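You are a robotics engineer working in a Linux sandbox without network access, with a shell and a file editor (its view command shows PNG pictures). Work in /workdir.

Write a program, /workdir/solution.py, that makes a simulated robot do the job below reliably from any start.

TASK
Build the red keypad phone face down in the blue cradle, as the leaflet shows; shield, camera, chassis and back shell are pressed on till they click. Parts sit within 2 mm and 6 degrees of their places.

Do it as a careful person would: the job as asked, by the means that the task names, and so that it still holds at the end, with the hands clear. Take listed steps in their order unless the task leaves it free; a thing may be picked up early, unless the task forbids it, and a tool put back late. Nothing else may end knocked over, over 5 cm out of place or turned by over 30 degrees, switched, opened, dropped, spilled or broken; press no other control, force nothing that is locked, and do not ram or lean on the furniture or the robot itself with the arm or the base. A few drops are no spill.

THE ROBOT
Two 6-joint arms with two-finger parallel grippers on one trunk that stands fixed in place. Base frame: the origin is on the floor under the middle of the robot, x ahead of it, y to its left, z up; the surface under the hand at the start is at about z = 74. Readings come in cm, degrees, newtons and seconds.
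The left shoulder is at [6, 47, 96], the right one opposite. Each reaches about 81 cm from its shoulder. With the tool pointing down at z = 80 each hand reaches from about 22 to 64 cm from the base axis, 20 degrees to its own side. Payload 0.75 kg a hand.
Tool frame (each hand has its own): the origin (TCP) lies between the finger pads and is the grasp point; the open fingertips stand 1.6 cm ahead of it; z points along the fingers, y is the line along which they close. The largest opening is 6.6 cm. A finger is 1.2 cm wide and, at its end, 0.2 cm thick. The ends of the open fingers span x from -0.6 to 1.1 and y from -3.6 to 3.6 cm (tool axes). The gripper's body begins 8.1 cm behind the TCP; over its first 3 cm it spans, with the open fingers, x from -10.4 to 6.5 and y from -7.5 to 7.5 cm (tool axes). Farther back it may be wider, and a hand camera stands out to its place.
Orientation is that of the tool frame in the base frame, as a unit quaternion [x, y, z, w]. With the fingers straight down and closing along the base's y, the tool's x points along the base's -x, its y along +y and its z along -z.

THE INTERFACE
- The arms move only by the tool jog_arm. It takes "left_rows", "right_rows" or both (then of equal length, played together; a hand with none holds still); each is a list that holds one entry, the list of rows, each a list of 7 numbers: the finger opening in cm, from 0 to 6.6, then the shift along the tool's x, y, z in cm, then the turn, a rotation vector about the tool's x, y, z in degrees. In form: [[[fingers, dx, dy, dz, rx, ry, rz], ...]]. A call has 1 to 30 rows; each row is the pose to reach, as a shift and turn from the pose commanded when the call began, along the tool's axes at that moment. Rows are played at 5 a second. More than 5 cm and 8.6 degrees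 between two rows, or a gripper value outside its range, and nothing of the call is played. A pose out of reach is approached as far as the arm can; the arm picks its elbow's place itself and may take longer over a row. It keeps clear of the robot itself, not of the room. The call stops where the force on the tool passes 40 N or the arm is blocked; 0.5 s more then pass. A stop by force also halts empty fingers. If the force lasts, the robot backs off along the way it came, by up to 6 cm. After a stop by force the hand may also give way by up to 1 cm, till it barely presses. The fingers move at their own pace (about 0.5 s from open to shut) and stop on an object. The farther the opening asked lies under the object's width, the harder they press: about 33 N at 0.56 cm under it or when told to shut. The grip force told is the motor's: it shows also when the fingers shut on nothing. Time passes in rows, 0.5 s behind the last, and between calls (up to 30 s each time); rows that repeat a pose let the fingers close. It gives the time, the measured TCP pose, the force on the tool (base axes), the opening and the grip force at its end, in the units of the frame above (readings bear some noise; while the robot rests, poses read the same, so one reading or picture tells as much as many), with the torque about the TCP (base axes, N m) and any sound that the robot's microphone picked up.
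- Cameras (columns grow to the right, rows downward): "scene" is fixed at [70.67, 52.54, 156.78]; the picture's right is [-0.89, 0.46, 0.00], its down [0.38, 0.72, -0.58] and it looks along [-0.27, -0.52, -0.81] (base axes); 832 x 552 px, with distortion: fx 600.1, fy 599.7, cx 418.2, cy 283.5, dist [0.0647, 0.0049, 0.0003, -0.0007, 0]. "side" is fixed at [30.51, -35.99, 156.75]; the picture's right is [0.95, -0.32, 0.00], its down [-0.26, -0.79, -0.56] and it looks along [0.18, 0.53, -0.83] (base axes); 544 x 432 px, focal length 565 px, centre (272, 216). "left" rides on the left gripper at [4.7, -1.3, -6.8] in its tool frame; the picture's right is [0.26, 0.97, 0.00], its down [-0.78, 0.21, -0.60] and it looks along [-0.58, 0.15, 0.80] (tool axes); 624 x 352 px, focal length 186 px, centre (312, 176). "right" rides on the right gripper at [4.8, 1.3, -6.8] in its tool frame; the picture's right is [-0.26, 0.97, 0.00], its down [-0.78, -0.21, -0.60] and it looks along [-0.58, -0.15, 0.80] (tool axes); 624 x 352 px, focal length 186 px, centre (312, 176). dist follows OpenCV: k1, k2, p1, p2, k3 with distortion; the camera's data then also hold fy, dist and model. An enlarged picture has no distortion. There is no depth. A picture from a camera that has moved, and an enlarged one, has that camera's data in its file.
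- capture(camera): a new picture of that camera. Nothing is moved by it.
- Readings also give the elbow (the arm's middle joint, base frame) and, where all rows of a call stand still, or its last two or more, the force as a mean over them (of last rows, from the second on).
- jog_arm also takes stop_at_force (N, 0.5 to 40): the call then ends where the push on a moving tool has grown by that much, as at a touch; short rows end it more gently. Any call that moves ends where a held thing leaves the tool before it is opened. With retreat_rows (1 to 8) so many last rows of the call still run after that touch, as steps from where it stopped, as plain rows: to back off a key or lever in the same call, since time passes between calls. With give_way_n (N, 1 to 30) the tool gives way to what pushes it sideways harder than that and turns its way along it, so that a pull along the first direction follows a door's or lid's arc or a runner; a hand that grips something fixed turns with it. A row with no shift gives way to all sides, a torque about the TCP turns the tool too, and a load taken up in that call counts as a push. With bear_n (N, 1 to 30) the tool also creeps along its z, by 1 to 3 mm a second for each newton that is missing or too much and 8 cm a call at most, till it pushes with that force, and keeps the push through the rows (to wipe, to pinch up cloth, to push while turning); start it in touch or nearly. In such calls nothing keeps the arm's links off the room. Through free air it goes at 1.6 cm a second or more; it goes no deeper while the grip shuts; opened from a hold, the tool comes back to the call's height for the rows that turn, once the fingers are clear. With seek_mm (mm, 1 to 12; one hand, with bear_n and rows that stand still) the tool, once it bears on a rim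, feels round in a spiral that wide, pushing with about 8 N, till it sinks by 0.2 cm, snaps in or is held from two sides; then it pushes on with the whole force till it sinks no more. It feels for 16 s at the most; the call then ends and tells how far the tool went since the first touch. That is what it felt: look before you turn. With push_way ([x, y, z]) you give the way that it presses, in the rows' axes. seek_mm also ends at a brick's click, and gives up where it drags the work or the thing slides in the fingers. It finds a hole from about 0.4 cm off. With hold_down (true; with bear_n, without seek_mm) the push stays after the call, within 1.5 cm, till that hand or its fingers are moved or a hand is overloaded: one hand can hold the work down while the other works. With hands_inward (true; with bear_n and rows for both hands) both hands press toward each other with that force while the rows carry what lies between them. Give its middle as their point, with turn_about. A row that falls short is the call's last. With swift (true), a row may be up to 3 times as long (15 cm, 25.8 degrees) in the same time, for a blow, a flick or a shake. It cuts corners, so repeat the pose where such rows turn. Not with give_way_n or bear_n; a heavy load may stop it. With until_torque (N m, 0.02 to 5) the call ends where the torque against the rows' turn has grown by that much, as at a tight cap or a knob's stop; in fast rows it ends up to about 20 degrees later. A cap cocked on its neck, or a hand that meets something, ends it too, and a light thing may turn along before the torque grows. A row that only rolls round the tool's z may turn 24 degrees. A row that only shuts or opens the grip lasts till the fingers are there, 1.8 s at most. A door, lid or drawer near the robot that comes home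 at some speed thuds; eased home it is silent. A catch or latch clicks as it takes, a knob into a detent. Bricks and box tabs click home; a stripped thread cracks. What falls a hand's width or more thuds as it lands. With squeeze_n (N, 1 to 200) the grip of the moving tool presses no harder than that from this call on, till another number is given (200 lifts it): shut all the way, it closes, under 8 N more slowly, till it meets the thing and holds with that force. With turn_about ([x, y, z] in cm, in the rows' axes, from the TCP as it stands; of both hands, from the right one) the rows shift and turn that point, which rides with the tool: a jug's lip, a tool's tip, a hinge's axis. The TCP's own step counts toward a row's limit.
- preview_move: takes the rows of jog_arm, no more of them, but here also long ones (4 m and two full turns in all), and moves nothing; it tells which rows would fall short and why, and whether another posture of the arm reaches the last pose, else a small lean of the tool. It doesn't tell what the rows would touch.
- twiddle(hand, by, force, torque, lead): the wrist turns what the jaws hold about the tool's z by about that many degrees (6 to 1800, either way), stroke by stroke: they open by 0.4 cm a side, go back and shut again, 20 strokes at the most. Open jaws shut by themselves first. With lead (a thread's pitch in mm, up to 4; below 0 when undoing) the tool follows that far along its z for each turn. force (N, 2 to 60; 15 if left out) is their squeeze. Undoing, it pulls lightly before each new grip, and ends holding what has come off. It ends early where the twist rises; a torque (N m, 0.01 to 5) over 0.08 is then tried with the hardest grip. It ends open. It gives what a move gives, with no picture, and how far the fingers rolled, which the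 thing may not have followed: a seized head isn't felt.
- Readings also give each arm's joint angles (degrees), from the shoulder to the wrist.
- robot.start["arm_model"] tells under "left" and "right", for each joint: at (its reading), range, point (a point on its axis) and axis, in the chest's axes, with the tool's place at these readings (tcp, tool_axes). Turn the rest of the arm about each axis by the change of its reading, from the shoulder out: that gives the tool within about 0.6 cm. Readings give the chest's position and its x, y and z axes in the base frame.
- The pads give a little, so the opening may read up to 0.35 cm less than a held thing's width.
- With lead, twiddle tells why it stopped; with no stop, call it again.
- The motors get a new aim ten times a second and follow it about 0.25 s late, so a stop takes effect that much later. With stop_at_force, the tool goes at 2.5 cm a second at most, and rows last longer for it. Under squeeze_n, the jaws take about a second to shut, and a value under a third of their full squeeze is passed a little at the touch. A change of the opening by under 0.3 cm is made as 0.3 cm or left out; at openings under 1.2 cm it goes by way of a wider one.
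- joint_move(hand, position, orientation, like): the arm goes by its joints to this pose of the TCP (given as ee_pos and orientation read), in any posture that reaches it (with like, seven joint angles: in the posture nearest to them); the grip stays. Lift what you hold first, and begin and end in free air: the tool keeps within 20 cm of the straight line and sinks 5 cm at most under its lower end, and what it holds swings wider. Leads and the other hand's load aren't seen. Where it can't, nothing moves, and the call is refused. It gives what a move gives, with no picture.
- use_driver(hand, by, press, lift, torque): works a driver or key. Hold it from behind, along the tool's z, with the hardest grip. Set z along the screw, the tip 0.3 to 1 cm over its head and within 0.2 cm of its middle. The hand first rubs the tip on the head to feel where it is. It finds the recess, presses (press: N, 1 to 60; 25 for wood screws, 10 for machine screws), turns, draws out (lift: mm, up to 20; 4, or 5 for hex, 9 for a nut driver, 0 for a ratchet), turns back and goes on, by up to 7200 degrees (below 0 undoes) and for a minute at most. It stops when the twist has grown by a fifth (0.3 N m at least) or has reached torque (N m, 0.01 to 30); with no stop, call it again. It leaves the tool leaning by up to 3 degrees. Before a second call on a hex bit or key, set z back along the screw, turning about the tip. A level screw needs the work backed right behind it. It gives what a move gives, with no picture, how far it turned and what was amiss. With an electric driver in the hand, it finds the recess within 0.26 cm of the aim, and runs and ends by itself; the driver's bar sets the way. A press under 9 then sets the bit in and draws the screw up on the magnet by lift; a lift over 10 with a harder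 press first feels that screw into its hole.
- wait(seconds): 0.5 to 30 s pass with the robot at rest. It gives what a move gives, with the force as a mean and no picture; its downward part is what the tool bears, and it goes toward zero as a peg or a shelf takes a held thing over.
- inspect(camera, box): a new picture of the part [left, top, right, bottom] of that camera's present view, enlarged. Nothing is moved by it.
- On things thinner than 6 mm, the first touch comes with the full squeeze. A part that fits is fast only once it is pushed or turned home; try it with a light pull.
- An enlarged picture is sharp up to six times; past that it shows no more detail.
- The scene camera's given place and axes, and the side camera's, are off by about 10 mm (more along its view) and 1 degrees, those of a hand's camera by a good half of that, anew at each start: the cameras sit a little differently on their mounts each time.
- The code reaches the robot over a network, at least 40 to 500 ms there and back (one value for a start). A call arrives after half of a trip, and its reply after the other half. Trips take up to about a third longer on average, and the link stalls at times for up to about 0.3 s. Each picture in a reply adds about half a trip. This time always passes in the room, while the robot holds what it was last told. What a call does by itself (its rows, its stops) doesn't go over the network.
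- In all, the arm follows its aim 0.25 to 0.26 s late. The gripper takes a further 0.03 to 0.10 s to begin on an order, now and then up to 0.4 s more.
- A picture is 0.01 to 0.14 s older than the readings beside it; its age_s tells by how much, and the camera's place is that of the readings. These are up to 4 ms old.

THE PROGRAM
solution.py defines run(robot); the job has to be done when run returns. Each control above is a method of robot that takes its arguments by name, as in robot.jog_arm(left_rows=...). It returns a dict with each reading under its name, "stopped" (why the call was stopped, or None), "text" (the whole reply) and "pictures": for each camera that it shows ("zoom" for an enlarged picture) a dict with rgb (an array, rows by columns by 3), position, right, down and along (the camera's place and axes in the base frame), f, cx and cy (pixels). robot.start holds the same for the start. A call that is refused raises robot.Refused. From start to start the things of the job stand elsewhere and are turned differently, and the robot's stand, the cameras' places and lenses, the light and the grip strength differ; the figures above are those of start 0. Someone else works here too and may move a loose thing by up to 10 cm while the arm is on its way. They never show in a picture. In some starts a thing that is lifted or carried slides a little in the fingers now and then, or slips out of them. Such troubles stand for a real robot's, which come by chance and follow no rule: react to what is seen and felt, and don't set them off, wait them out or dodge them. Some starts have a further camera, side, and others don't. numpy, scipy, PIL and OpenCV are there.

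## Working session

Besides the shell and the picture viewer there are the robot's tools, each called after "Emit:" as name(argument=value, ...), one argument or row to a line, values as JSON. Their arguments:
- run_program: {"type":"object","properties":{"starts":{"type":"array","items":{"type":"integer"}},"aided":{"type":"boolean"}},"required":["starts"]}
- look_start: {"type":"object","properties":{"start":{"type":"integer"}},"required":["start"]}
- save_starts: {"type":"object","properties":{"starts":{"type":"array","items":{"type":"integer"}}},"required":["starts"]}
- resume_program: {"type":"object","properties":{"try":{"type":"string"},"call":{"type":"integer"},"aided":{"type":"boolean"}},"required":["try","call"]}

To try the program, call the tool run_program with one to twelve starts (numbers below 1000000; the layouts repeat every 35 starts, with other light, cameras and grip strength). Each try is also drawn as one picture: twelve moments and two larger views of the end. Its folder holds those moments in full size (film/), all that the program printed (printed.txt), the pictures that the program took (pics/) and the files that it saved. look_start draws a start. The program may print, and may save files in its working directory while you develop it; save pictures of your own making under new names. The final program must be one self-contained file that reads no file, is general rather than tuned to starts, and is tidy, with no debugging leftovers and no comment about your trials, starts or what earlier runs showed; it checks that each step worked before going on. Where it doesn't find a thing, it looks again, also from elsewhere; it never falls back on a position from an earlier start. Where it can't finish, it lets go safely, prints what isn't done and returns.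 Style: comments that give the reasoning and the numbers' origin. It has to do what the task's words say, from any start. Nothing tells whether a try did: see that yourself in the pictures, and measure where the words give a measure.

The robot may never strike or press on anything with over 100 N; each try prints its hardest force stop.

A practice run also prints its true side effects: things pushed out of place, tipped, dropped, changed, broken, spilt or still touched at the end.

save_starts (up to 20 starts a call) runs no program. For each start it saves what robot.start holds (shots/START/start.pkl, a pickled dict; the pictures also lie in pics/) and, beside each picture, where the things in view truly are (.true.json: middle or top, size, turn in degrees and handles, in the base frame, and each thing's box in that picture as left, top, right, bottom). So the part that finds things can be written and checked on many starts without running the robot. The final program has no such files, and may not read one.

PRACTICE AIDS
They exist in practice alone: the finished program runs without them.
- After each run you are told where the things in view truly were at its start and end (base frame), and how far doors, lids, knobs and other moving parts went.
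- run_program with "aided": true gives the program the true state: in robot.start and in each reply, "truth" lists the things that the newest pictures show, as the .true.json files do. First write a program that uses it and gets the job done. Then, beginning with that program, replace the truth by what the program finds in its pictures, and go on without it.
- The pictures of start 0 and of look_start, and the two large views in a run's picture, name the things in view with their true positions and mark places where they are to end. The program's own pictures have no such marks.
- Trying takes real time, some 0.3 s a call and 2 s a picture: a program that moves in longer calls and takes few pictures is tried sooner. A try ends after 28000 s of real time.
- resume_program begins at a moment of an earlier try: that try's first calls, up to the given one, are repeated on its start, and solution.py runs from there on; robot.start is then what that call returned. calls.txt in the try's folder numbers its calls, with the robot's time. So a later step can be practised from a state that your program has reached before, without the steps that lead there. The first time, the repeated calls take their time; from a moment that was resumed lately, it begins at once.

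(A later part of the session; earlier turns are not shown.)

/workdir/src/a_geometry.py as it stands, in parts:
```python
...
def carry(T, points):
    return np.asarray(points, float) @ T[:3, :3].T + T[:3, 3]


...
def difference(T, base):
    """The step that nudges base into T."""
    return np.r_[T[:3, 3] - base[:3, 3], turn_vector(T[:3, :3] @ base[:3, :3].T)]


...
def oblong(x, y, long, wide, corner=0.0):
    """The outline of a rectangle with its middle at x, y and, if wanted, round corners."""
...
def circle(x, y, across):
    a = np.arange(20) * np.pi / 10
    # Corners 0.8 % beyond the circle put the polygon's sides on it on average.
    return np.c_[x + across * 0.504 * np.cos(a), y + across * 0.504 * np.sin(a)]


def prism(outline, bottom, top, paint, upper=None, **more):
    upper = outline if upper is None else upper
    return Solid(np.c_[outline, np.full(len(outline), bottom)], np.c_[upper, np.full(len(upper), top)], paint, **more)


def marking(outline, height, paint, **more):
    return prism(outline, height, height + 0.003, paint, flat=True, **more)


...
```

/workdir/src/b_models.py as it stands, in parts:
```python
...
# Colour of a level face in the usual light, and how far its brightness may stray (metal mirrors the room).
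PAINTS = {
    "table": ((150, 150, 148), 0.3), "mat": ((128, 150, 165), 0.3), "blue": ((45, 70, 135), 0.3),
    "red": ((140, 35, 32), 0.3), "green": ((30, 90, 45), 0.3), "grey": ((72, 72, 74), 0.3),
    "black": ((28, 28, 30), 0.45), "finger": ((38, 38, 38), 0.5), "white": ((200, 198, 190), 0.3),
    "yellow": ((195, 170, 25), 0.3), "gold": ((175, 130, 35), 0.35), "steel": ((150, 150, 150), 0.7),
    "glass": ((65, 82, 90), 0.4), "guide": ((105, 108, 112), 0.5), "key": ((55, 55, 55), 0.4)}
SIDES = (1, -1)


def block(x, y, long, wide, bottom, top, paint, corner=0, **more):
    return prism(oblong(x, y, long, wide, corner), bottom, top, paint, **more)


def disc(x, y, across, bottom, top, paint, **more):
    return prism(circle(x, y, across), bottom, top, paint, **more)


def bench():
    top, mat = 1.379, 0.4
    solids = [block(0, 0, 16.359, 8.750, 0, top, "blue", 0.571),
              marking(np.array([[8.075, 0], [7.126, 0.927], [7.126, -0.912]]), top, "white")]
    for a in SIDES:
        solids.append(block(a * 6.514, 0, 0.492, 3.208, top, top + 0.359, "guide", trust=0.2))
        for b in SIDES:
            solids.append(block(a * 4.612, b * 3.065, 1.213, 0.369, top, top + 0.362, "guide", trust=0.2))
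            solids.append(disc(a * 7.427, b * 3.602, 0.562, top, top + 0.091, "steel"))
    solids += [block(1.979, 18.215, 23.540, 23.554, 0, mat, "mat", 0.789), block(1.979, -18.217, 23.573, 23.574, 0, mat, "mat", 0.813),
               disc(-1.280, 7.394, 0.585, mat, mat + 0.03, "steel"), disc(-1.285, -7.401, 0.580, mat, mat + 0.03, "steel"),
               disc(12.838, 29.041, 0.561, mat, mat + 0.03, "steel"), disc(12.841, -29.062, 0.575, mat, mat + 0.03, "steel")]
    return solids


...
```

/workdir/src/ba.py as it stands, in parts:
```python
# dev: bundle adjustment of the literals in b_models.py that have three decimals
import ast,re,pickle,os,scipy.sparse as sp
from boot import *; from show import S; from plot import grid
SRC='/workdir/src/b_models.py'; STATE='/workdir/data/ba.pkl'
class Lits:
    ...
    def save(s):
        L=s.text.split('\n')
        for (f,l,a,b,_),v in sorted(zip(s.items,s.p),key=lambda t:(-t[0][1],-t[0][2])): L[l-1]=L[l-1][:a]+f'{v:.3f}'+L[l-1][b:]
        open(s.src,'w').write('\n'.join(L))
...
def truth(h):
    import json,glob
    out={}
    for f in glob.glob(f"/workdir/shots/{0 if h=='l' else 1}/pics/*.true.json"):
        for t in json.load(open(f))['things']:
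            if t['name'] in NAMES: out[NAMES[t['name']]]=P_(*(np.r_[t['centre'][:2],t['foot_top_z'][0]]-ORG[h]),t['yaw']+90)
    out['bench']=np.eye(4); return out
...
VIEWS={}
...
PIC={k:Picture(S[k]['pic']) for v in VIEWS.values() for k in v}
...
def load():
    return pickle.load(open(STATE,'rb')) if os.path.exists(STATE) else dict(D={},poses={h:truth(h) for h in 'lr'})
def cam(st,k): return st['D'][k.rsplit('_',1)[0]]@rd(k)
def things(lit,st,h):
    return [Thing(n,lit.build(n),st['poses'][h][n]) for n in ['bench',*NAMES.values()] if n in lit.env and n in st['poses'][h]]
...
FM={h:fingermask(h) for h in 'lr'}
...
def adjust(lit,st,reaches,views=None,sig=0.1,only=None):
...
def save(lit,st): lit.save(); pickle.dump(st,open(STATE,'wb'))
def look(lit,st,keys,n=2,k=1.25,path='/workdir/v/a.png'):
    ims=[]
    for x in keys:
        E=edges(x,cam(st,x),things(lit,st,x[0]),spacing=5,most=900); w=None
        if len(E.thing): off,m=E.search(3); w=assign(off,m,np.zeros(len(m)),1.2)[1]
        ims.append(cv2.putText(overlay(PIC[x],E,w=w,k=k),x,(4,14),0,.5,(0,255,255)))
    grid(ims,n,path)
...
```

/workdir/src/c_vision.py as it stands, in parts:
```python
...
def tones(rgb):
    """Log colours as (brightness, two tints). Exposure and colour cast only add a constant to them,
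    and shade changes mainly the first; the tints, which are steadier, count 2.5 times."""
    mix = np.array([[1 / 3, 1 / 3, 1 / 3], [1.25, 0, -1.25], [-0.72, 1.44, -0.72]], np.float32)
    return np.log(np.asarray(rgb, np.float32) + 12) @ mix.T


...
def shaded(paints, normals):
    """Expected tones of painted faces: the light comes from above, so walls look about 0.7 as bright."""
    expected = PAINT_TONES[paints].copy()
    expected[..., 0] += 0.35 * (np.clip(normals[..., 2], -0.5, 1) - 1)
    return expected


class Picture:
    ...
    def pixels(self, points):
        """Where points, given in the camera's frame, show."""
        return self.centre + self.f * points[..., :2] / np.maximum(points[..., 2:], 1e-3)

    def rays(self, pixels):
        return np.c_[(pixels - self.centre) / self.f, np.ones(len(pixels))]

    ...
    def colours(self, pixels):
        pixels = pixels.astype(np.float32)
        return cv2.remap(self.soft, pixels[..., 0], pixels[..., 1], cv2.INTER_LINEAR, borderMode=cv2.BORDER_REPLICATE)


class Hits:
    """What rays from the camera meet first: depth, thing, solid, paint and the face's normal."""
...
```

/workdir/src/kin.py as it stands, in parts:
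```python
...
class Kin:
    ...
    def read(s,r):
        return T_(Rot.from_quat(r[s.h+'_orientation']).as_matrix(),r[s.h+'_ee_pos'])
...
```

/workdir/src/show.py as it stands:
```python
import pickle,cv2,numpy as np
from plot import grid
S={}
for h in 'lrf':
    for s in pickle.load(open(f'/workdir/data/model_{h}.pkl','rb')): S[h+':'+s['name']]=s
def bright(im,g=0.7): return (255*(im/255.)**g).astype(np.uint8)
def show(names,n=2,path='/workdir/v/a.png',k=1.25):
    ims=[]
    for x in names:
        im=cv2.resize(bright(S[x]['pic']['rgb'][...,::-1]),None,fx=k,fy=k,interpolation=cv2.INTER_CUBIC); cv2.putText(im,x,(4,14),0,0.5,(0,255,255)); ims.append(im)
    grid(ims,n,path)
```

View /workdir/v/a.png

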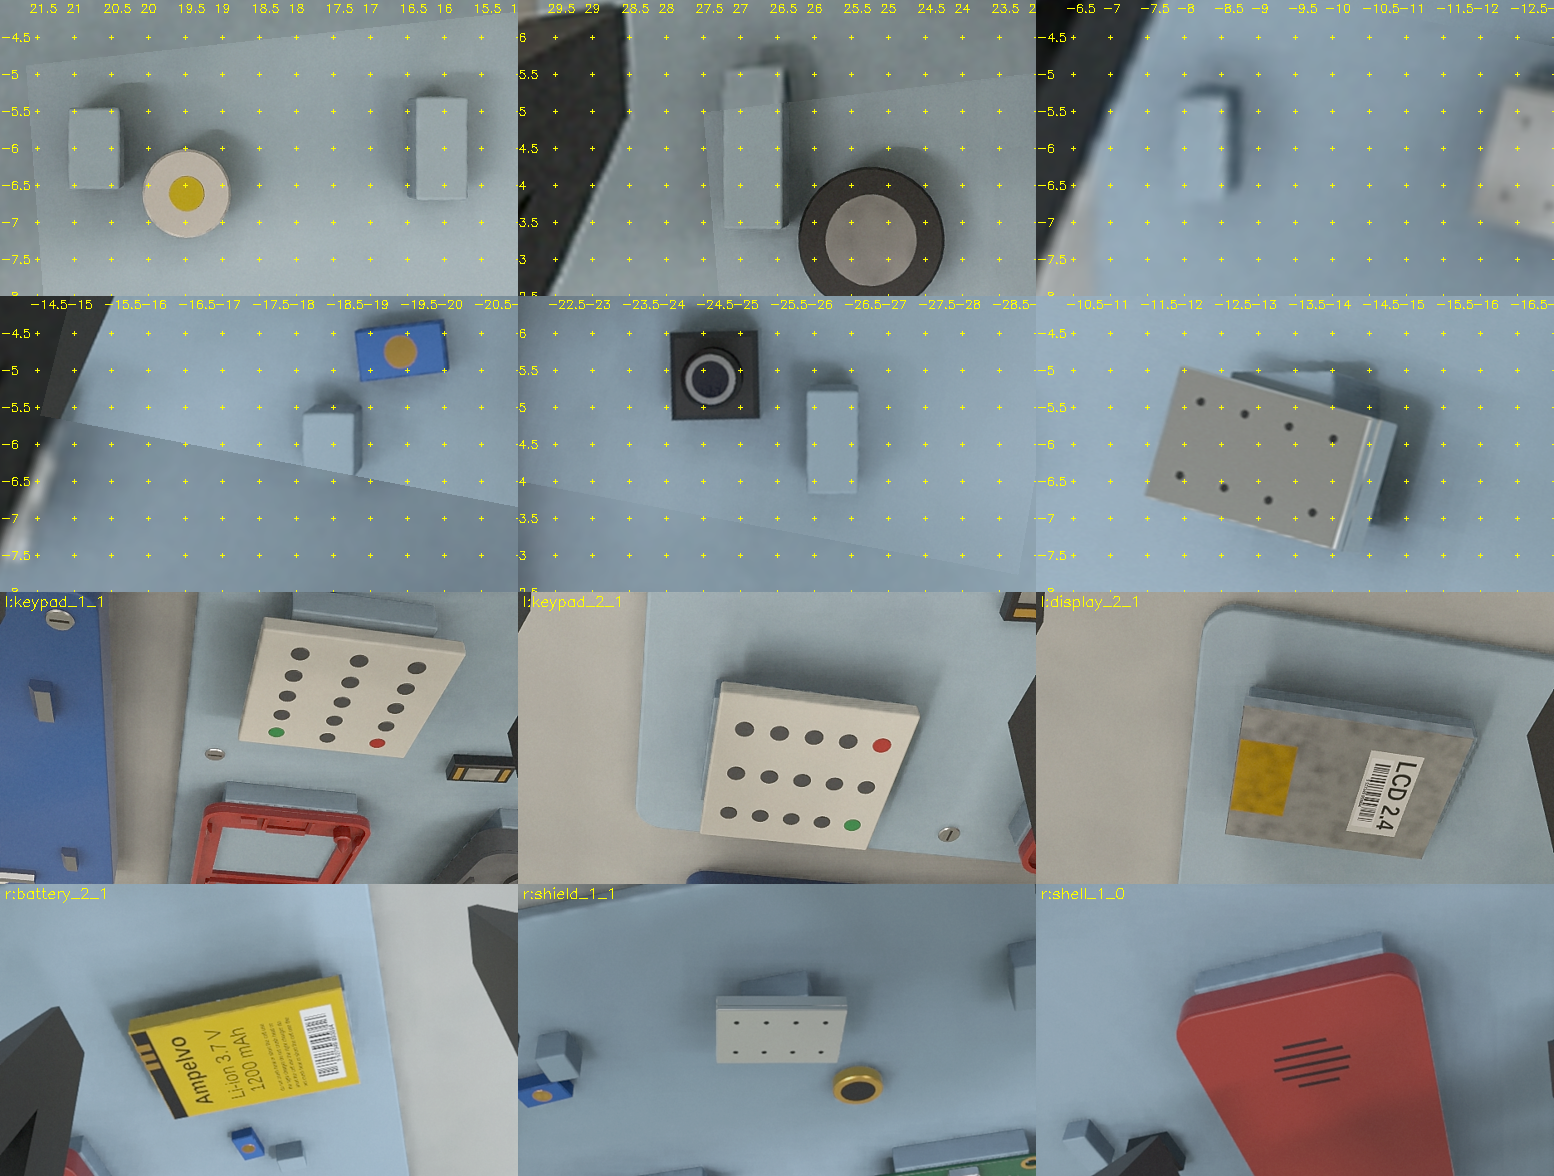

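```bash
cd /workdir/src && python - <<'E'
s=open('b_models.py').read()
s=s[:s.index('def bench')]+'''def patch(x, y, long, wide, height, paint, **more):
    return marking(oblong(x, y, long, wide), height, paint, **more)


def spot(x, y, across, height, paint, **more):
    return marking(circle(x, y, across), height, paint, **more)


def frame(outer, inner, bottom, top, paint, **more):
    """A wall between two outlines, as convex pieces."""
    return [prism(np.array([outer[k - 1], outer[k], inner[k], inner[k - 1]]), bottom, top, paint, **more)
            for k in range(len(outer))]


def fence(x, y, long, wide, bottom, top, paint, thick=0.16):
    return frame(oblong(x, y, long + 2 * thick, wide + 2 * thick), oblong(x, y, long, wide), bottom, top, paint, trust=0.3)


def ring(x, y, across, bottom, top, paint):
    return frame(circle(x, y, across + 0.32), circle(x, y, across), bottom, top, paint, trust=0.3)


def bench():
    top = 1.400
    solids = [block(0, 0, 16.360, 8.750, 0, top, "blue", 0.570),
              marking(np.array([[8.075, 0], [7.126, 0.920], [7.126, -0.920]]), top, "white")]
    for a in SIDES:
        solids += [block(a * 6.500, 0, 0.490, 3.200, top, top + 0.360, "guide", trust=0.1),
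                   block(1.979, a * 18.215, 23.550, 23.560, 0, MAT, "mat", 0.800),
                   disc(-1.280, a * 7.395, 0.580, MAT, MAT + 0.080, "steel"),
                   disc(12.840, a * 29.050, 0.570, MAT, MAT + 0.080, "steel")]
        for b in SIDES:
            solids += [block(a * 4.610, b * 3.000, 1.210, 0.490, top, top + 0.360, "guide", trust=0.1),
                       disc(a * 7.427, b * 3.602, 0.562, top, top + 0.080, "steel")]
    return solids + [block(*stand, MAT, STAND, "mat", trust=0.15) for stand in STANDS.values()]


def housing():
    floor = 0.150
    return [*frame(oblong(0, 0, 12.4, 5.4, 0.697), oblong(0, 0, 12.0, 5.0, 0.5), 0, 0.350, "red"),
            *frame(oblong(0, 0, 12.0, 5.0), oblong(-2.900, 0, 3.800, 4.000), 0, floor, "red"),
            patch(2.000, 0, 4.400, 3.440, floor, "glass", trust=0.3),
            *fence(2.000, 0, 5.1, 4.1, floor, floor + 0.2, "red"),
            *fence(5.280, 0, 1.0, 1.9, floor, floor + 0.2, "red"),
            *fence(-5.570, 0, 0.8, 1.3, floor, floor + 0.2, "red"),
            *[patch(5.280, 0.200 * k, 0.400, 0.090, floor, "key") for k in range(-2, 3)],
            spot(-5.570, 0, 0.1, floor, "key"),
            *[solid for x, y in ((5.400, 1.920), (-5.400, 1.820)) for solid in (
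                disc(x, y, 0.600, floor, 0.600, "red", trust=0.3),
                prism(circle(x, y, 0.34), 0.6, 1.0, "red", circle(x, y, 0.15), trust=0.1))],
            *[block(a * 4.850, b * 2.450, 0.6, 0.16, floor, 0.600, "red", trust=0.1) for a in SIDES for b in SIDES],
            *[block(a * 5.950, -1.300, 0.16, 0.5, floor, 0.600, "red", trust=0.1) for a in SIDES]]


def display():
    top = 0.400
    return [block(0, 0, 5.0, 4.0, 0, top, "steel"), patch(-1.85, 0, 1.3, 2.200, top, "orange"),
            patch(1.000, 0, 1.200, 2.600, top, "label", trust=0.3)]


def keypad():
    top, dots = 0.550, {(2, 1): "scarlet", (2, -1): "leaf"}
    return [block(0, 0, 4.2, 4.4, 0.150, top, "white"), block(0, 0, 3.7, 3.9, 0, 0.15, "key", trust=0),
            *[spot(0.750 * i, 1.300 * j, 0.400, top, dots.get((i, j), "key")) for i in range(-2, 3) for j in (-1, 0, 1)]]


def earpiece():
    top = 0.400
    return [block(0, 0, 0.900, 1.800, 0, top, "black"), patch(0, 0, 0.620, 0.900, top, "steel"),
            *[patch(0, a * 0.680, 0.620, 0.170, top, "gold") for a in SIDES]]


def microphone():
    top = 0.400
    return [block(0, 0, 0.700, 1.200, 0, top, "azure"), spot(0, 0, 0.440, top, "gold")]


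def board():
    top = 0.100
    holes = ((5.400, 1.920), (-5.400, 1.820))
    return [block(0, 0, 11.4, 4.7, 0, top, "green"),
            *[solid for x, y in holes for solid in (spot(x, y, 0.600, top, "gold"), spot(x, y, 0.38, top + 0.003, "hole", trust=0))],
            *fence(4.800, 0.0, 1.280, 1.280, top, top + 0.170, "black"),
            *ring(-4.750, -1.300, 1.280, top, top + 0.170, "black"),
            prism(oblong(-2.800, 0, 1.500, 2.300), top, top + 0.200, "chip", oblong(-2.800, 0, 1.300, 2.100)),
            block(0.680, 0, 2.600, 1.800, top, top + 0.180, "steel", trust=0.5),
            block(-5.500, 0, 0.550, 0.750, top, top + 0.280, "steel", trust=0.3),
            block(3.200, -0.900, 0.400, 1.200, top, top + 0.300, "black", trust=0.3),
            *[patch(3.150, -0.900 + 0.350 * k, 0.330, 0.220, top + 0.300, "gold", trust=0.5) for k in (-1, 0, 1)]]


def shield():
    top = 0.400
    return [block(0, 0, 1.800, 2.600, 0, top, "steel"),
            *[spot(a * 0.500, 0.600 * k, 0.120, top, "black") for a in SIDES for k in (-1.5, -0.5, 0.5, 1.5)]]


def camera():
    body, top = 0.550, 1.000
    return [block(0, 0, 1.200, 1.200, 0, body, "black"), disc(0, 0, 0.840, body, top - 0.1, "black"),
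            disc(0, 0, 0.680, top - 0.1, top, "black", trust=0.3), spot(0, 0, 0.680, top, "steel", trust=0.5),
            spot(0, 0, 0.500, top + 0.003, "lens", trust=0.5)]


def buzzer():
    top = 0.400
    return [disc(0, 0, 1.200, 0, top, "brass"), spot(0, 0, 0.840, top, "chip")]


def chassis():
    top = 0.920
    return [block(0, 0, 12.4, 5.4, 0, top, "grey", 0.694), patch(4.800, 0, 1.500, 1.500, top, "hole", trust=0.3),
            patch(0.200, 0, 3.600, 3.000, top, "label"),
            *[patch(2.950, -0.850 + 0.350 * k, 0.300, 0.220, top, "gold") for k in (-1, 0, 1)],
            *fence(0.420, 0, 5.5, 3.7, top, top + 0.170, "grey"),
            *ring(4.700, 1.600, 1.3, top, top + 0.170, "grey"), *ring(-4.300, 0, 2.1, top, top + 0.170, "grey"),
            *[block(x, a * 2.45, 0.6, 0.15, top, top + 0.2, "grey", trust=0.1) for x in (3.42, -4.02) for a in SIDES]]


def loudspeaker():
    top = 0.500
    return [disc(0, 0, 2.000, 0, top, "black"), spot(0, 0, 1.240, top, "steel")]


def lamp():
    top = 0.550
    return [disc(0, 0, 1.200, 0, top, "white"), spot(0, 0, 0.480, top, "yellow")]


def battery():
    top = 0.520
    return [block(0, 0, 5.4, 3.6, 0, top, "yellow"), patch(2.460, 0, 0.400, 3.500, top, "chip"),
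            patch(-2.000, 0, 0.800, 2.750, top, "label"),
            *[patch(2.490, -0.850 + 0.350 * k, 0.330, 0.220, top + 0.003, "gold", trust=0.5) for k in (-1, 0, 1)]]


def shell():
    top = 0.750
    return [block(0, 0, 12.4, 5.4, 0, top, "red", 0.692), spot(4.700, 1.600, 0.740, top, "label"),
            spot(4.800, 0, 1.100, top, "steel"), spot(4.800, 0, 0.840, top + 0.003, "chip"),
            *[patch(-4.300 + 0.300 * k, 0, 0.100, wide, top, "key") for k, wide in zip(range(-2, 3), (1.0, 1.6, 1.8, 1.6, 1.0))]]
'''
s=s.replace('''"key": ((55, 55, 55), 0.4)}
SIDES = (1, -1)''','''"key": ((55, 55, 55), 0.4),
    "orange": ((160, 105, 10), 0.4), "label": ((185, 182, 172), 0.3), "scarlet": ((170, 30, 25), 0.3),
    "leaf": ((25, 120, 40), 0.3), "azure": ((40, 85, 170), 0.3), "hole": ((45, 50, 55), 0.8), "chip": ((38, 38, 42), 0.4),
    "lens": ((35, 35, 48), 0.7), "brass": ((150, 115, 40), 0.6)}
SIDES = (1, -1)
MAT, STAND = 0.4, 1.1
# The low blocks on the mats that the parts are laid out on: x, y, length, width.
STANDS = {"housing": (6.5, 10.0, 12.6, 4.2), "display": (-6.0, 26.8, 5.2, 2.8), "keypad": (-6.0, 10.0, 4.4, 3.2),
          "earpiece": (-6.0, 20.75, 1.1, 0.7), "microphone": (-6.0, -18.45, 0.9, 0.7), "board": (6.5, -10.0, 11.6, 3.5),
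          "shield": (-6.0, -13.35, 2.0, 1.4), "camera": (4.55, -26.25, 1.4, 0.7), "buzzer": (-6.0, -8.25, 1.4, 0.7),
          "chassis": (6.5, 19.0, 12.6, 4.2), "loudspeaker": (4.5, 26.8, 2.2, 0.8), "lamp": (-6.0, 16.05, 1.4, 0.7),
          "battery": (-6.0, -24.2, 5.6, 2.4), "shell": (6.5, -19.0, 12.6, 4.2)}''')
open('b_models.py','w').write(s)
E
cat > /tmp/t10.py <<'E'
import sys; sys.path.insert(0,'/workdir/src')
from ba import *
lit=Lits(); st=load()
# paints: median tone of level faces relative to the mat, per camera
acc={}
for v in VIEWS:
    for k in VIEWS[v]:
        p=PIC[k]; L=things(lit,st,k[0]); g=np.stack(np.meshgrid(np.arange(3,620,4.),np.arange(3,350,4.)),-1); sh=g.shape[:2]
        c=cam(st,k); H=Hits(L,c,p.rays(g.reshape(-1,2))); full=PIC[v+'_full']
        px=np.clip(full.pixels(p.rays(g.reshape(-1,2))).astype(int),0,full.size-1); ok=FM[k[0]][px[:,1],px[:,0]]==0
        lab=(H.paint*2+(H.normal[:,2]<.5)).reshape(sh).astype(np.uint8); ok&=(cv2.erode(lab,np.ones((3,3)))==cv2.dilate(lab,np.ones((3,3)))).ravel()
        t=tones(p.colours(g)).reshape(-1,3); m=ok&(H.paint==PAINT_NAMES.index('mat'))&(H.normal[:,2]>.5)
        w=carry(c,p.rays(g.reshape(-1,2))); w=c[:3,3]+(w-c[:3,3])*(-c[2,3]/(w[:,2]-c[2,3]))[:,None]
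        ok&=(H.thing>=0)|((np.abs(w[:,0])<14)&(np.abs(w[:,1])<25))
        if m.sum()<50: continue
        ref=np.median(t[m],0); acc.setdefault(('ref',k[0],0),[]).append(ref)
        for l in np.unique(lab):
            w=ok&(lab.ravel()==l)
            if w.sum()>=2: acc.setdefault((PAINT_NAMES[l//2],k[0],l%2),[]).append(np.median(t[w],0)-ref)
mix=np.array([[1 / 3, 1 / 3, 1 / 3], [1.25, 0, -1.25], [-0.72, 1.44, -0.72]]); base=tones([128,150,165])
for key in sorted(acc):
    a=np.array(acc[key]); print(key,len(a),np.round(np.median(a,0),2),np.round(a.std(0),2),np.round(np.exp(np.linalg.solve(mix,np.median(a,0)+base))-12) if key[0]!='ref' else '')
print(base)
E
python /tmp/t10.py
```

```text
('azure', 'r', np.uint8(0)) 6 [-0.45 -1.07 -0.06] [0.14 0.06 0.02] [ 47.  89. 164.]
('azure', 'r', np.uint8(1)) 6 [-1.16 -1.02 -0.09] [0.13 0.04 0.01] [18. 37. 74.]
('black', 'l', np.uint8(0)) 8 [-1.17  0.31 -0.03] [0.12 0.02 0.01] [37. 37. 37.]
('black', 'l', np.uint8(1)) 9 [-1.42  0.05 -0.02] [0.12 0.03 0.02] [23. 27. 30.]
('black', 'r', np.uint8(0)) 6 [-1.33  0.31 -0.05] [0.2  0.02 0.03] [30. 30. 30.]
('black', 'r', np.uint8(1)) 7 [-1.62  0.24  0.22] [0.36 0.6  0.21] [17. 24. 18.]
('blue', 'l', np.uint8(0)) 43 [-0.51 -0.74 -0.14] [0.1  0.1  0.01] [ 52.  79. 136.]
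('blue', 'l', np.uint8(1)) 32 [-1.1  -0.52 -0.14] [0.26 0.22 0.02] [27. 38. 63.]
('blue', 'r', np.uint8(0)) 44 [-0.48 -0.79 -0.13] [0.12 0.09 0.01] [ 53.  83. 144.]
('blue', 'r', np.uint8(1)) 27 [-0.95 -0.57 -0.13] [0.15 0.18 0.02] [32. 47. 76.]
('brass', 'r', np.uint8(0)) 4 [-0.51  1.72  0.36] [0.07 0.02 0.02] [142. 103.  37.]
('brass', 'r', np.uint8(1)) 5 [-0.54  1.35  0.34] [0.07 0.03 0.01] [117.  98.  43.]
('chip', 'l', np.uint8(0)) 7 [-1.18  0.28 -0.03] [0.22 0.04 0.02] [37. 37. 37.]
('chip', 'r', np.uint8(0)) 38 [-1.15  0.29 -0.04] [0.23 0.04 0.01] [38. 39. 39.]
('chip', 'r', np.uint8(1)) 5 [-1.07  0.28 -0.03] [0.14 0.01 0.01] [42. 43. 42.]
('glass', 'l', np.uint8(0)) 31 [-0.52 -0.03  0.02] [0.14 0.04 0.01] [70. 85. 94.]
('glass', 'r', np.uint8(0)) 11 [-0.54 -0.07  0.01] [0.08 0.05 0.01] [67. 83. 94.]
('gold', 'l', np.uint8(0)) 3 [-0.29  1.72  0.37] [0.33 0.16 0.05] [179. 132.  49.]
('gold', 'r', np.uint8(0)) 6 [-0.41  1.72  0.37] [0.12 0.09 0.05] [158. 115.  42.]
('green', 'l', np.uint8(0)) 15 [-0.76  0.18  0.49] [0.08 0.05 0.07] [51. 83. 56.]
('green', 'r', np.uint8(0)) 45 [-0.78  0.13  0.57] [0.16 0.1  0.12] [47. 85. 55.]
('grey', 'l', np.uint8(0)) 41 [-0.58  0.25 -0.04] [0.12 0.01 0.  ] [75. 77. 78.]
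('grey', 'l', np.uint8(1)) 18 [-0.85  0.15 -0.04] [0.2  0.02 0.01] [52. 56. 60.]
('grey', 'r', np.uint8(0)) 5 [-0.57  0.24 -0.04] [0.06 0.01 0.  ] [76. 78. 80.]
('grey', 'r', np.uint8(1)) 7 [-0.94  0.16 -0.04] [0.04 0.01 0.  ] [47. 50. 53.]
('guide', 'l', np.uint8(0)) 10 [-0.26  0.3  -0.02] [0.11 0.03 0.01] [110. 112. 110.]
('guide', 'l', np.uint8(1)) 4 [-0.51 -0.07 -0.13] [0.18 0.16 0.02] [ 72.  80. 101.]
('guide', 'r', np.uint8(0)) 9 [-0.29  0.28 -0.02] [0.28 0.02 0.02] [106. 108. 107.]
('guide', 'r', np.uint8(1)) 6 [-0.91 -0.49 -0.12] [0.31 0.32 0.02] [35. 49. 77.]
('hole', 'l', np.uint8(0)) 15 [-1.05  0.   -0.01] [0.37 0.04 0.02] [37. 44. 50.]
('hole', 'r', np.uint8(0)) 5 [-0.39 -0.01 -0.01] [0.49 0.02 0.01] [ 83.  98. 109.]
('key', 'l', np.uint8(0)) 4 [-0.8   0.28 -0.03] [0.04 0.01 0.  ] [59. 60. 60.]
('label', 'l', np.uint8(0)) 37 [ 0.21  0.34 -0.02] [0.15 0.01 0.01] [186. 185. 179.]
('label', 'r', np.uint8(0)) 18 [ 0.22  0.33 -0.03] [0.14 0.03 0.01] [188. 186. 182.]
('leaf', 'l', np.uint8(0)) 3 [-0.73  0.01  1.06] [0.09 0.02 0.03] [ 41. 115.  55.]
('lens', 'r', np.uint8(0)) 4 [-1.3   0.21 -0.09] [0.21 0.07 0.04] [30. 30. 33.]
('mat', 'l', np.uint8(0)) 72 [0. 0. 0.] [0. 0. 0.] [128. 150. 165.]
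('mat', 'l', np.uint8(1)) 25 [-0.46 -0.1  -0.01] [0.29 0.13 0.06] [ 73.  90. 104.]
('mat', 'r', np.uint8(0)) 73 [0. 0. 0.] [0. 0. 0.] [128. 150. 165.]
('mat', 'r', np.uint8(1)) 26 [-0.47 -0.11 -0.  ] [0.29 0.04 0.01] [ 72.  89. 104.]
('orange', 'l', np.uint8(0)) 12 [-0.61  2.59  0.86] [0.11 0.28 0.15] [163. 119.  16.]
('red', 'l', np.uint8(0)) 42 [-0.73  1.57 -0.64] [0.15 0.12 0.05] [134.  46.  41.]
('red', 'l', np.uint8(1)) 20 [-1.03  1.36 -0.67] [0.27 0.4  0.15] [89. 31. 31.]
('red', 'r', np.uint8(0)) 48 [-0.7   1.57 -0.65] [0.14 0.09 0.04] [140.  48.  43.]
('red', 'r', np.uint8(1)) 21 [-0.83  1.08 -0.56] [0.15 0.21 0.1 ] [95. 42. 45.]
('ref', 'l', 0) 72 [ 4.84 -0.17  0.06] [0.12 0.01 0.  ] 
('ref', 'r', 0) 73 [ 4.88 -0.36  0.05] [0.12 0.01 0.01] 
('scarlet', 'l', np.uint8(0)) 3 [-0.71  1.82 -0.75] [0.07 0.08 0.01] [157.  44.  38.]
('steel', 'l', np.uint8(0)) 48 [-0.19  0.35 -0.01] [0.32 0.06 0.02] [122. 122. 116.]
('steel', 'l', np.uint8(1)) 2 [-0.23  0.03 -0.02] [0.03 0.04 0.01] [102. 116. 128.]
('steel', 'r', np.uint8(0)) 45 [-0.17  0.37 -0.01] [0.23 0.03 0.02] [125. 123. 116.]
('steel', 'r', np.uint8(1)) 7 [-0.19  0.06 -0.  ] [0.32 0.07 0.2 ] [107. 122. 131.]
('table', 'l', np.uint8(0)) 54 [ 0.    0.32 -0.02] [0.15 0.02 0.01] [149. 149. 145.]
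('table', 'r', np.uint8(0)) 55 [ 0.04  0.32 -0.02] [0.18 0.02 0.01] [154. 155. 150.]
('white', 'l', np.uint8(0)) 31 [ 0.24  0.37 -0.02] [0.08 0.01 0.01] [196. 193. 183.]
('white', 'l', np.uint8(1)) 5 [-0.21  0.27 -0.03] [0.15 0.05 0.02] [115. 118. 118.]
('white', 'r', np.uint8(0)) 15 [ 0.34  0.38 -0.02] [0.13 0.02 0.01] [217. 214. 203.]
('yellow', 'l', np.uint8(0)) 7 [-0.41  2.39  0.95] [0.17 0.44 0.25] [183. 155.  24.]
('yellow', 'r', np.uint8(0)) 25 [-0.28  2.02  0.69] [0.13 0.34 0.18] [190. 156.  39.]
('yellow', 'r', np.uint8(1)) 3 [-0.51  1.61  0.47] [0.12 0.1  0.02] [132. 109.  38.]
[ 5.068 -0.293  0.041]
```

```bash
cd /workdir/src && python - <<'E'
s=open('b_models.py').read()
a=s.index('PAINTS = {'); b=s.index('SIDES = ')
s=s[:a]+'''PAINTS = {
    "table": ((151, 152, 147), 0.35), "mat": ((128, 150, 165), 0.3), "blue": ((52, 81, 140), 0.3),
    "red": ((137, 47, 42), 0.3), "green": ((48, 85, 55), 0.3), "grey": ((75, 77, 79), 0.3),
    "black": ((33, 33, 33), 0.45), "chip": ((38, 39, 39), 0.4), "key": ((59, 60, 60), 0.4),
    "finger": ((38, 38, 38), 0.5), "white": ((203, 200, 190), 0.3), "label": ((187, 185, 180), 0.3),
    "yellow": ((187, 156, 32), 0.3), "gold": ((168, 123, 45), 0.35), "orange": ((163, 119, 16), 0.4),
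    "brass": ((142, 106, 39), 0.6), "steel": ((135, 134, 127), 0.7), "guide": ((108, 110, 108), 0.6),
    "glass": ((69, 84, 94), 0.4), "scarlet": ((157, 44, 38), 0.3), "leaf": ((41, 115, 55), 0.3),
    "azure": ((47, 89, 164), 0.35), "hole": ((50, 58, 65), 0.8), "lens": ((33, 33, 37), 0.7)}
'''+s[b:]
open('b_models.py','w').write(s)
s=open('c_vision.py').read()
s=s.replace("so walls look about 0.7 as bright","so walls look about 0.65 as bright").replace("+= 0.35 * (np.clip","+= 0.42 * (np.clip")
open('c_vision.py','w').write(s)
E
cp b_models.py /tmp/b_models0.py
cat > /tmp/t11.py <<'E'
import sys; sys.path.insert(0,'/workdir/src')
from ba import *
lit=Lits(); st=load()
adjust(lit,st,[3,2,2,2],sig=.03); save(lit,st)
for it,p,p0,sd in zip(lit.items,lit.p,lit.p0,lit.sd):
    if abs(p-p0)>0.02: print(it[0],it[1],p0,'->',round(p,3),'+-',round(sd,3),end=' | ')
for h in 'lr':
    T=truth(h); print()
    for n,P in st['poses'][h].items(): print(n,np.round(difference(P,T[n]),2)[[0,1,2,5]],end=' ')
look(lit,st,['l:housing_0_all','r:board_0_1','l:chassis_2_0','r:camera_1_1','l:ear_1_1','r:cradle_1_full'])
E
time python /tmp/t11.py
```

```text
R 3 n 116966 found 0.741 rms 0.488
R 2 n 116867 found 0.741 rms 0.486
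R 2 n 116841 found 0.741 rms 0.483
R 2 n 116538 found 0.741 rms 0.482
bench 58 1.4 -> 1.374 +- 0.004 | bench 67 3.0 -> 3.025 +- 0.008 | bench 67 0.49 -> 0.456 +- 0.015 | housing 76 4.4 -> 4.473 +- 0.012 | housing 76 3.44 -> 3.484 +- 0.01 | housing 80 5.28 -> 5.304 +- 0.014 | housing 81 5.57 -> 5.592 +- 0.019 | keypad 97 0.15 -> 0.173 +- 0.014 | microphone 108 0.4 -> 0.38 +- 0.008 | board 114 5.4 -> 5.425 +- 0.012 | board 117 4.8 -> 4.826 +- 0.01 | board 118 4.75 -> 4.705 +- 0.007 | board 119 1.5 -> 1.472 +- 0.01 | board 119 2.3 -> 2.276 +- 0.011 | board 119 0.2 -> 0.238 +- 0.009 | board 119 2.8 -> 2.833 +- 0.007 | board 119 1.3 -> 1.355 +- 0.013 | board 119 2.1 -> 2.125 +- 0.014 | board 120 0.68 -> 0.707 +- 0.007 | board 120 2.6 -> 2.627 +- 0.012 | board 120 0.18 -> 0.352 +- 0.008 | board 121 5.5 -> 5.435 +- 0.014 | board 121 0.28 -> 0.301 +- 0.016 | board 123 0.3 -> 0.341 +- 0.012 | shield 127 0.4 -> 0.363 +- 0.008 | camera 133 1.0 -> 0.975 +- 0.014 | camera 134 0.84 -> 0.807 +- 0.018 | buzzer 140 0.4 -> 0.324 +- 0.007 | buzzer 141 1.2 -> 1.164 +- 0.005 | chassis 149 0.17 -> 0.127 +- 0.01 | battery 168 2.49 -> 2.517 +- 0.011 | battery 168 0.33 -> 0.363 +- 0.017 | shell 173 4.7 -> 4.732 +- 0.009 | shell 174 4.8 -> 4.827 +- 0.008 | shell 174 0.003 -> 0.032 +- 0.012 | 
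housing [0.02 0.01 0.01 0.05] display [ 0.01 -0.01  0.02  0.27] keypad [-0.01  0.    0.    0.01] earpiece [ 0.01 -0.04  0.03  0.19] microphone [-0.02 -0.01  0.    0.  ] board [ 0.01 -0.03  0.01 -0.11] buzzer [-0.    0.02  0.01  0.  ] loudspeaker [ 0.05  0.04  0.03 -0.01] lamp [-0.03 -0.03  0.01  0.01] battery [ 0.01 -0.03  0.01  0.01] shield [-0.    0.   -0.    0.01] camera [ 0.02 -0.02  0.    0.  ] chassis [ 0.01  0.02 -0.01  0.02] shell [-0.   -0.   -0.01 -0.05] bench [0. 0. 0. 0.] 
housing [ 0.01  0.01 -0.   -0.13] display [ 0.    0.    0.   -0.01] keypad [-0.01  0.    0.   -0.02] earpiece [0.01 0.06 0.01 0.07] microphone [ 0.02  0.02  0.03 -0.03] board [ 0.01 -0.01  0.02  0.01] buzzer [ 0.01 -0.01  0.02 -0.02] loudspeaker [ 0.03  0.02  0.01 -0.  ] lamp [-0.02  0.02  0.    0.  ] battery [-0.01 -0.05  0.03  0.01] shield [ 0.04 -0.01 -0.01  0.23] camera [ 0.01 -0.04  0.02  0.14] chassis [ 0.   -0.01 -0.    0.06] shell [ 0.01 -0.03 -0.02 -0.  ] bench [0. 0. 0. 0.] 
real	0m27.145s
user	0m42.323s
sys	0m0.681s
```

View /workdir/v/a.png

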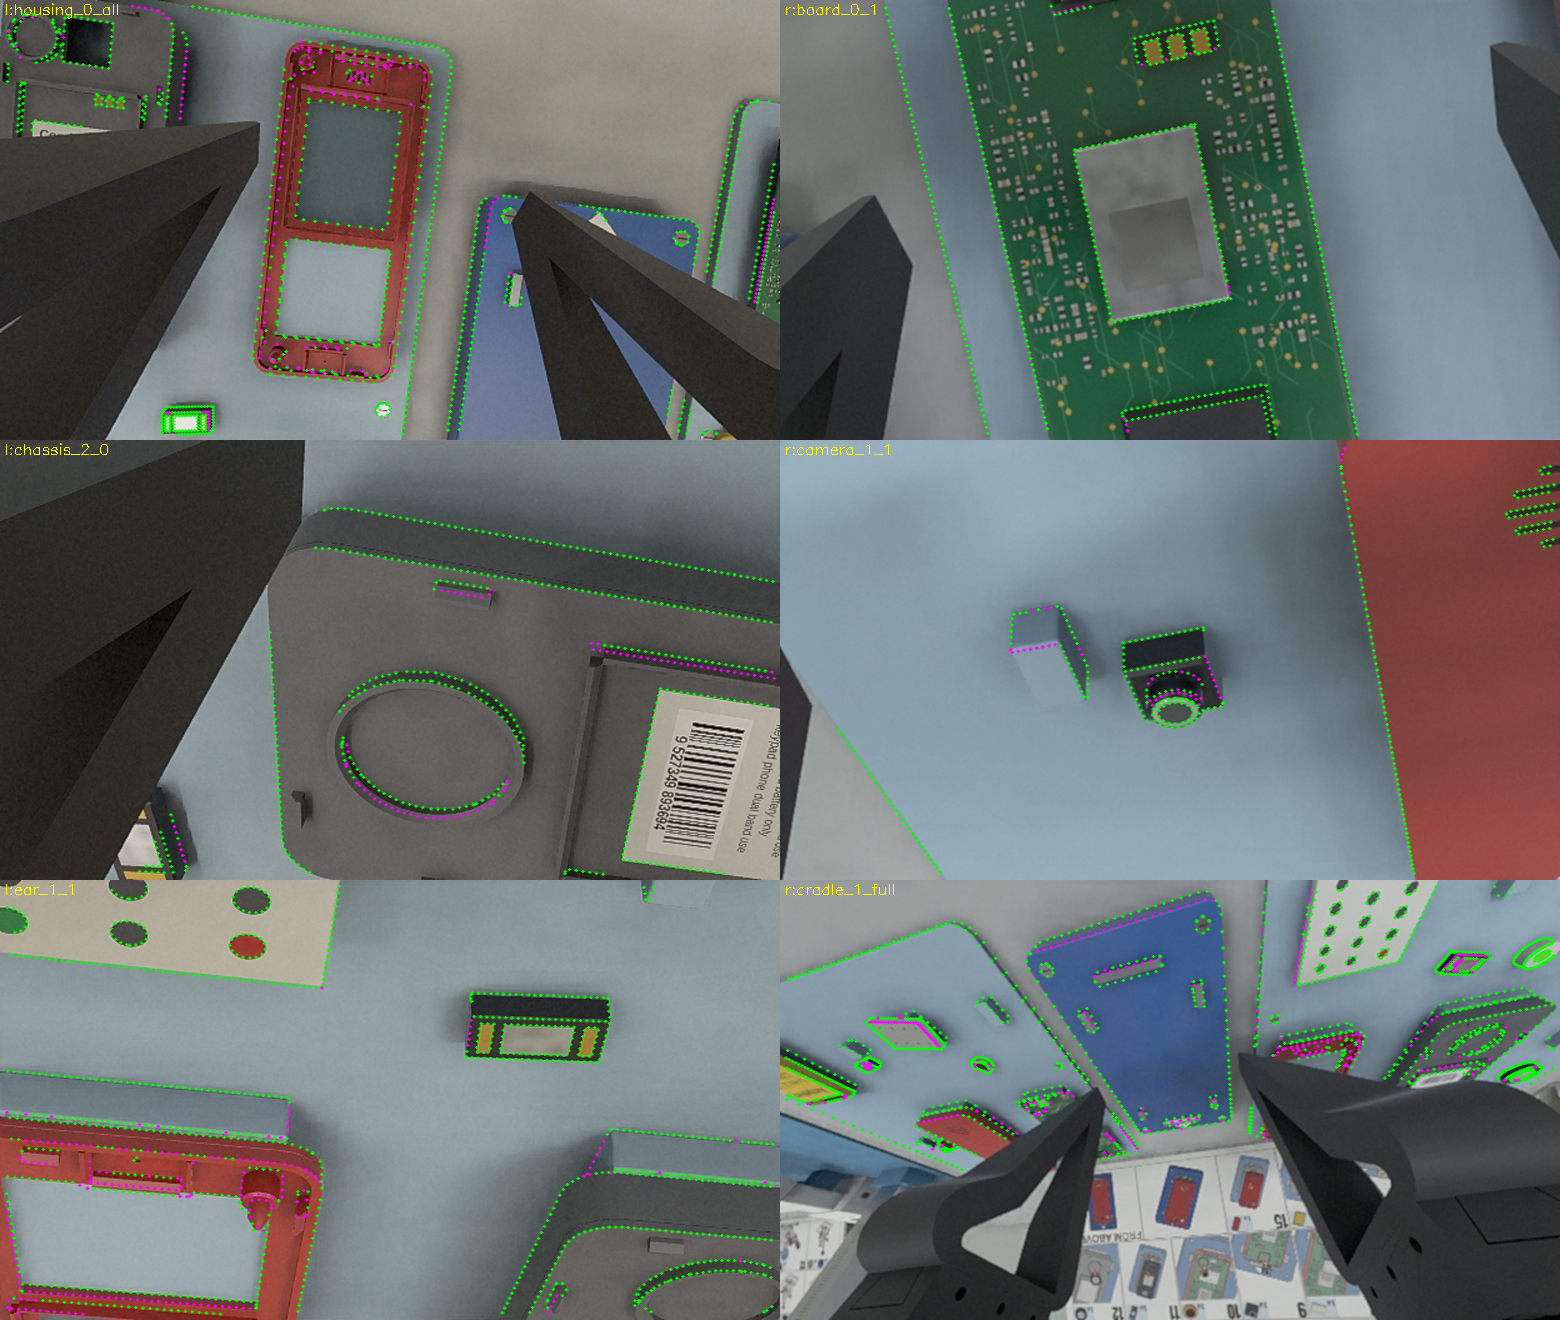

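```bash
cd /workdir/src && sed -i 's/top + 0\.032, "chip"/top + FILM, "chip"/; s/top + 0\.00[0-9],/top + FILM,/g; s/top + 0\.01[0-9],/top + FILM,/g; s/^MAT, STAND = 0.4, 1.1/MAT, STAND, FILM = 0.4, 1.1, 0.003/' b_models.py && grep -n "FILM\|-0\.0\|+ 0\.0" b_models.py | cut -c1-170
python -c "
from show import *
import pickle
show(['f:left_6.6_zoom','f:left_2_zoom','f:left_0_zoom','f:left_2_full','f:y1.5_1','f:x1.5_1','f:d1.5_1','f:y0_0'],k=1.25)"
```

```text
18:MAT, STAND, FILM = 0.4, 1.1, 0.003
64:                   disc(-1.295, a * 7.402, 0.568, MAT, MAT + 0.065, "steel"),
65:                   disc(12.838, a * 29.041, 0.567, MAT, MAT + 0.067, "steel")]
68:                       disc(a * 7.427, b * 3.601, 0.561, top, top + 0.094, "steel")]
116:            *[solid for x, y in holes for solid in (spot(x, y, 0.600, top, "gold"), spot(x, y, 0.38, top + FILM, "hole", trust=0))],
136:            spot(0, 0, 0.492, top + FILM, "lens", trust=0.5)]
168:            *[patch(2.517, -0.845 + 0.353 * k, 0.363, 0.226, top + FILM, "gold", trust=0.5) for k in (-1, 0, 1)]]
174:            spot(4.827, 0, 1.119, top, "steel"), spot(4.818, 0, 0.841, top + FILM, "chip"),
```

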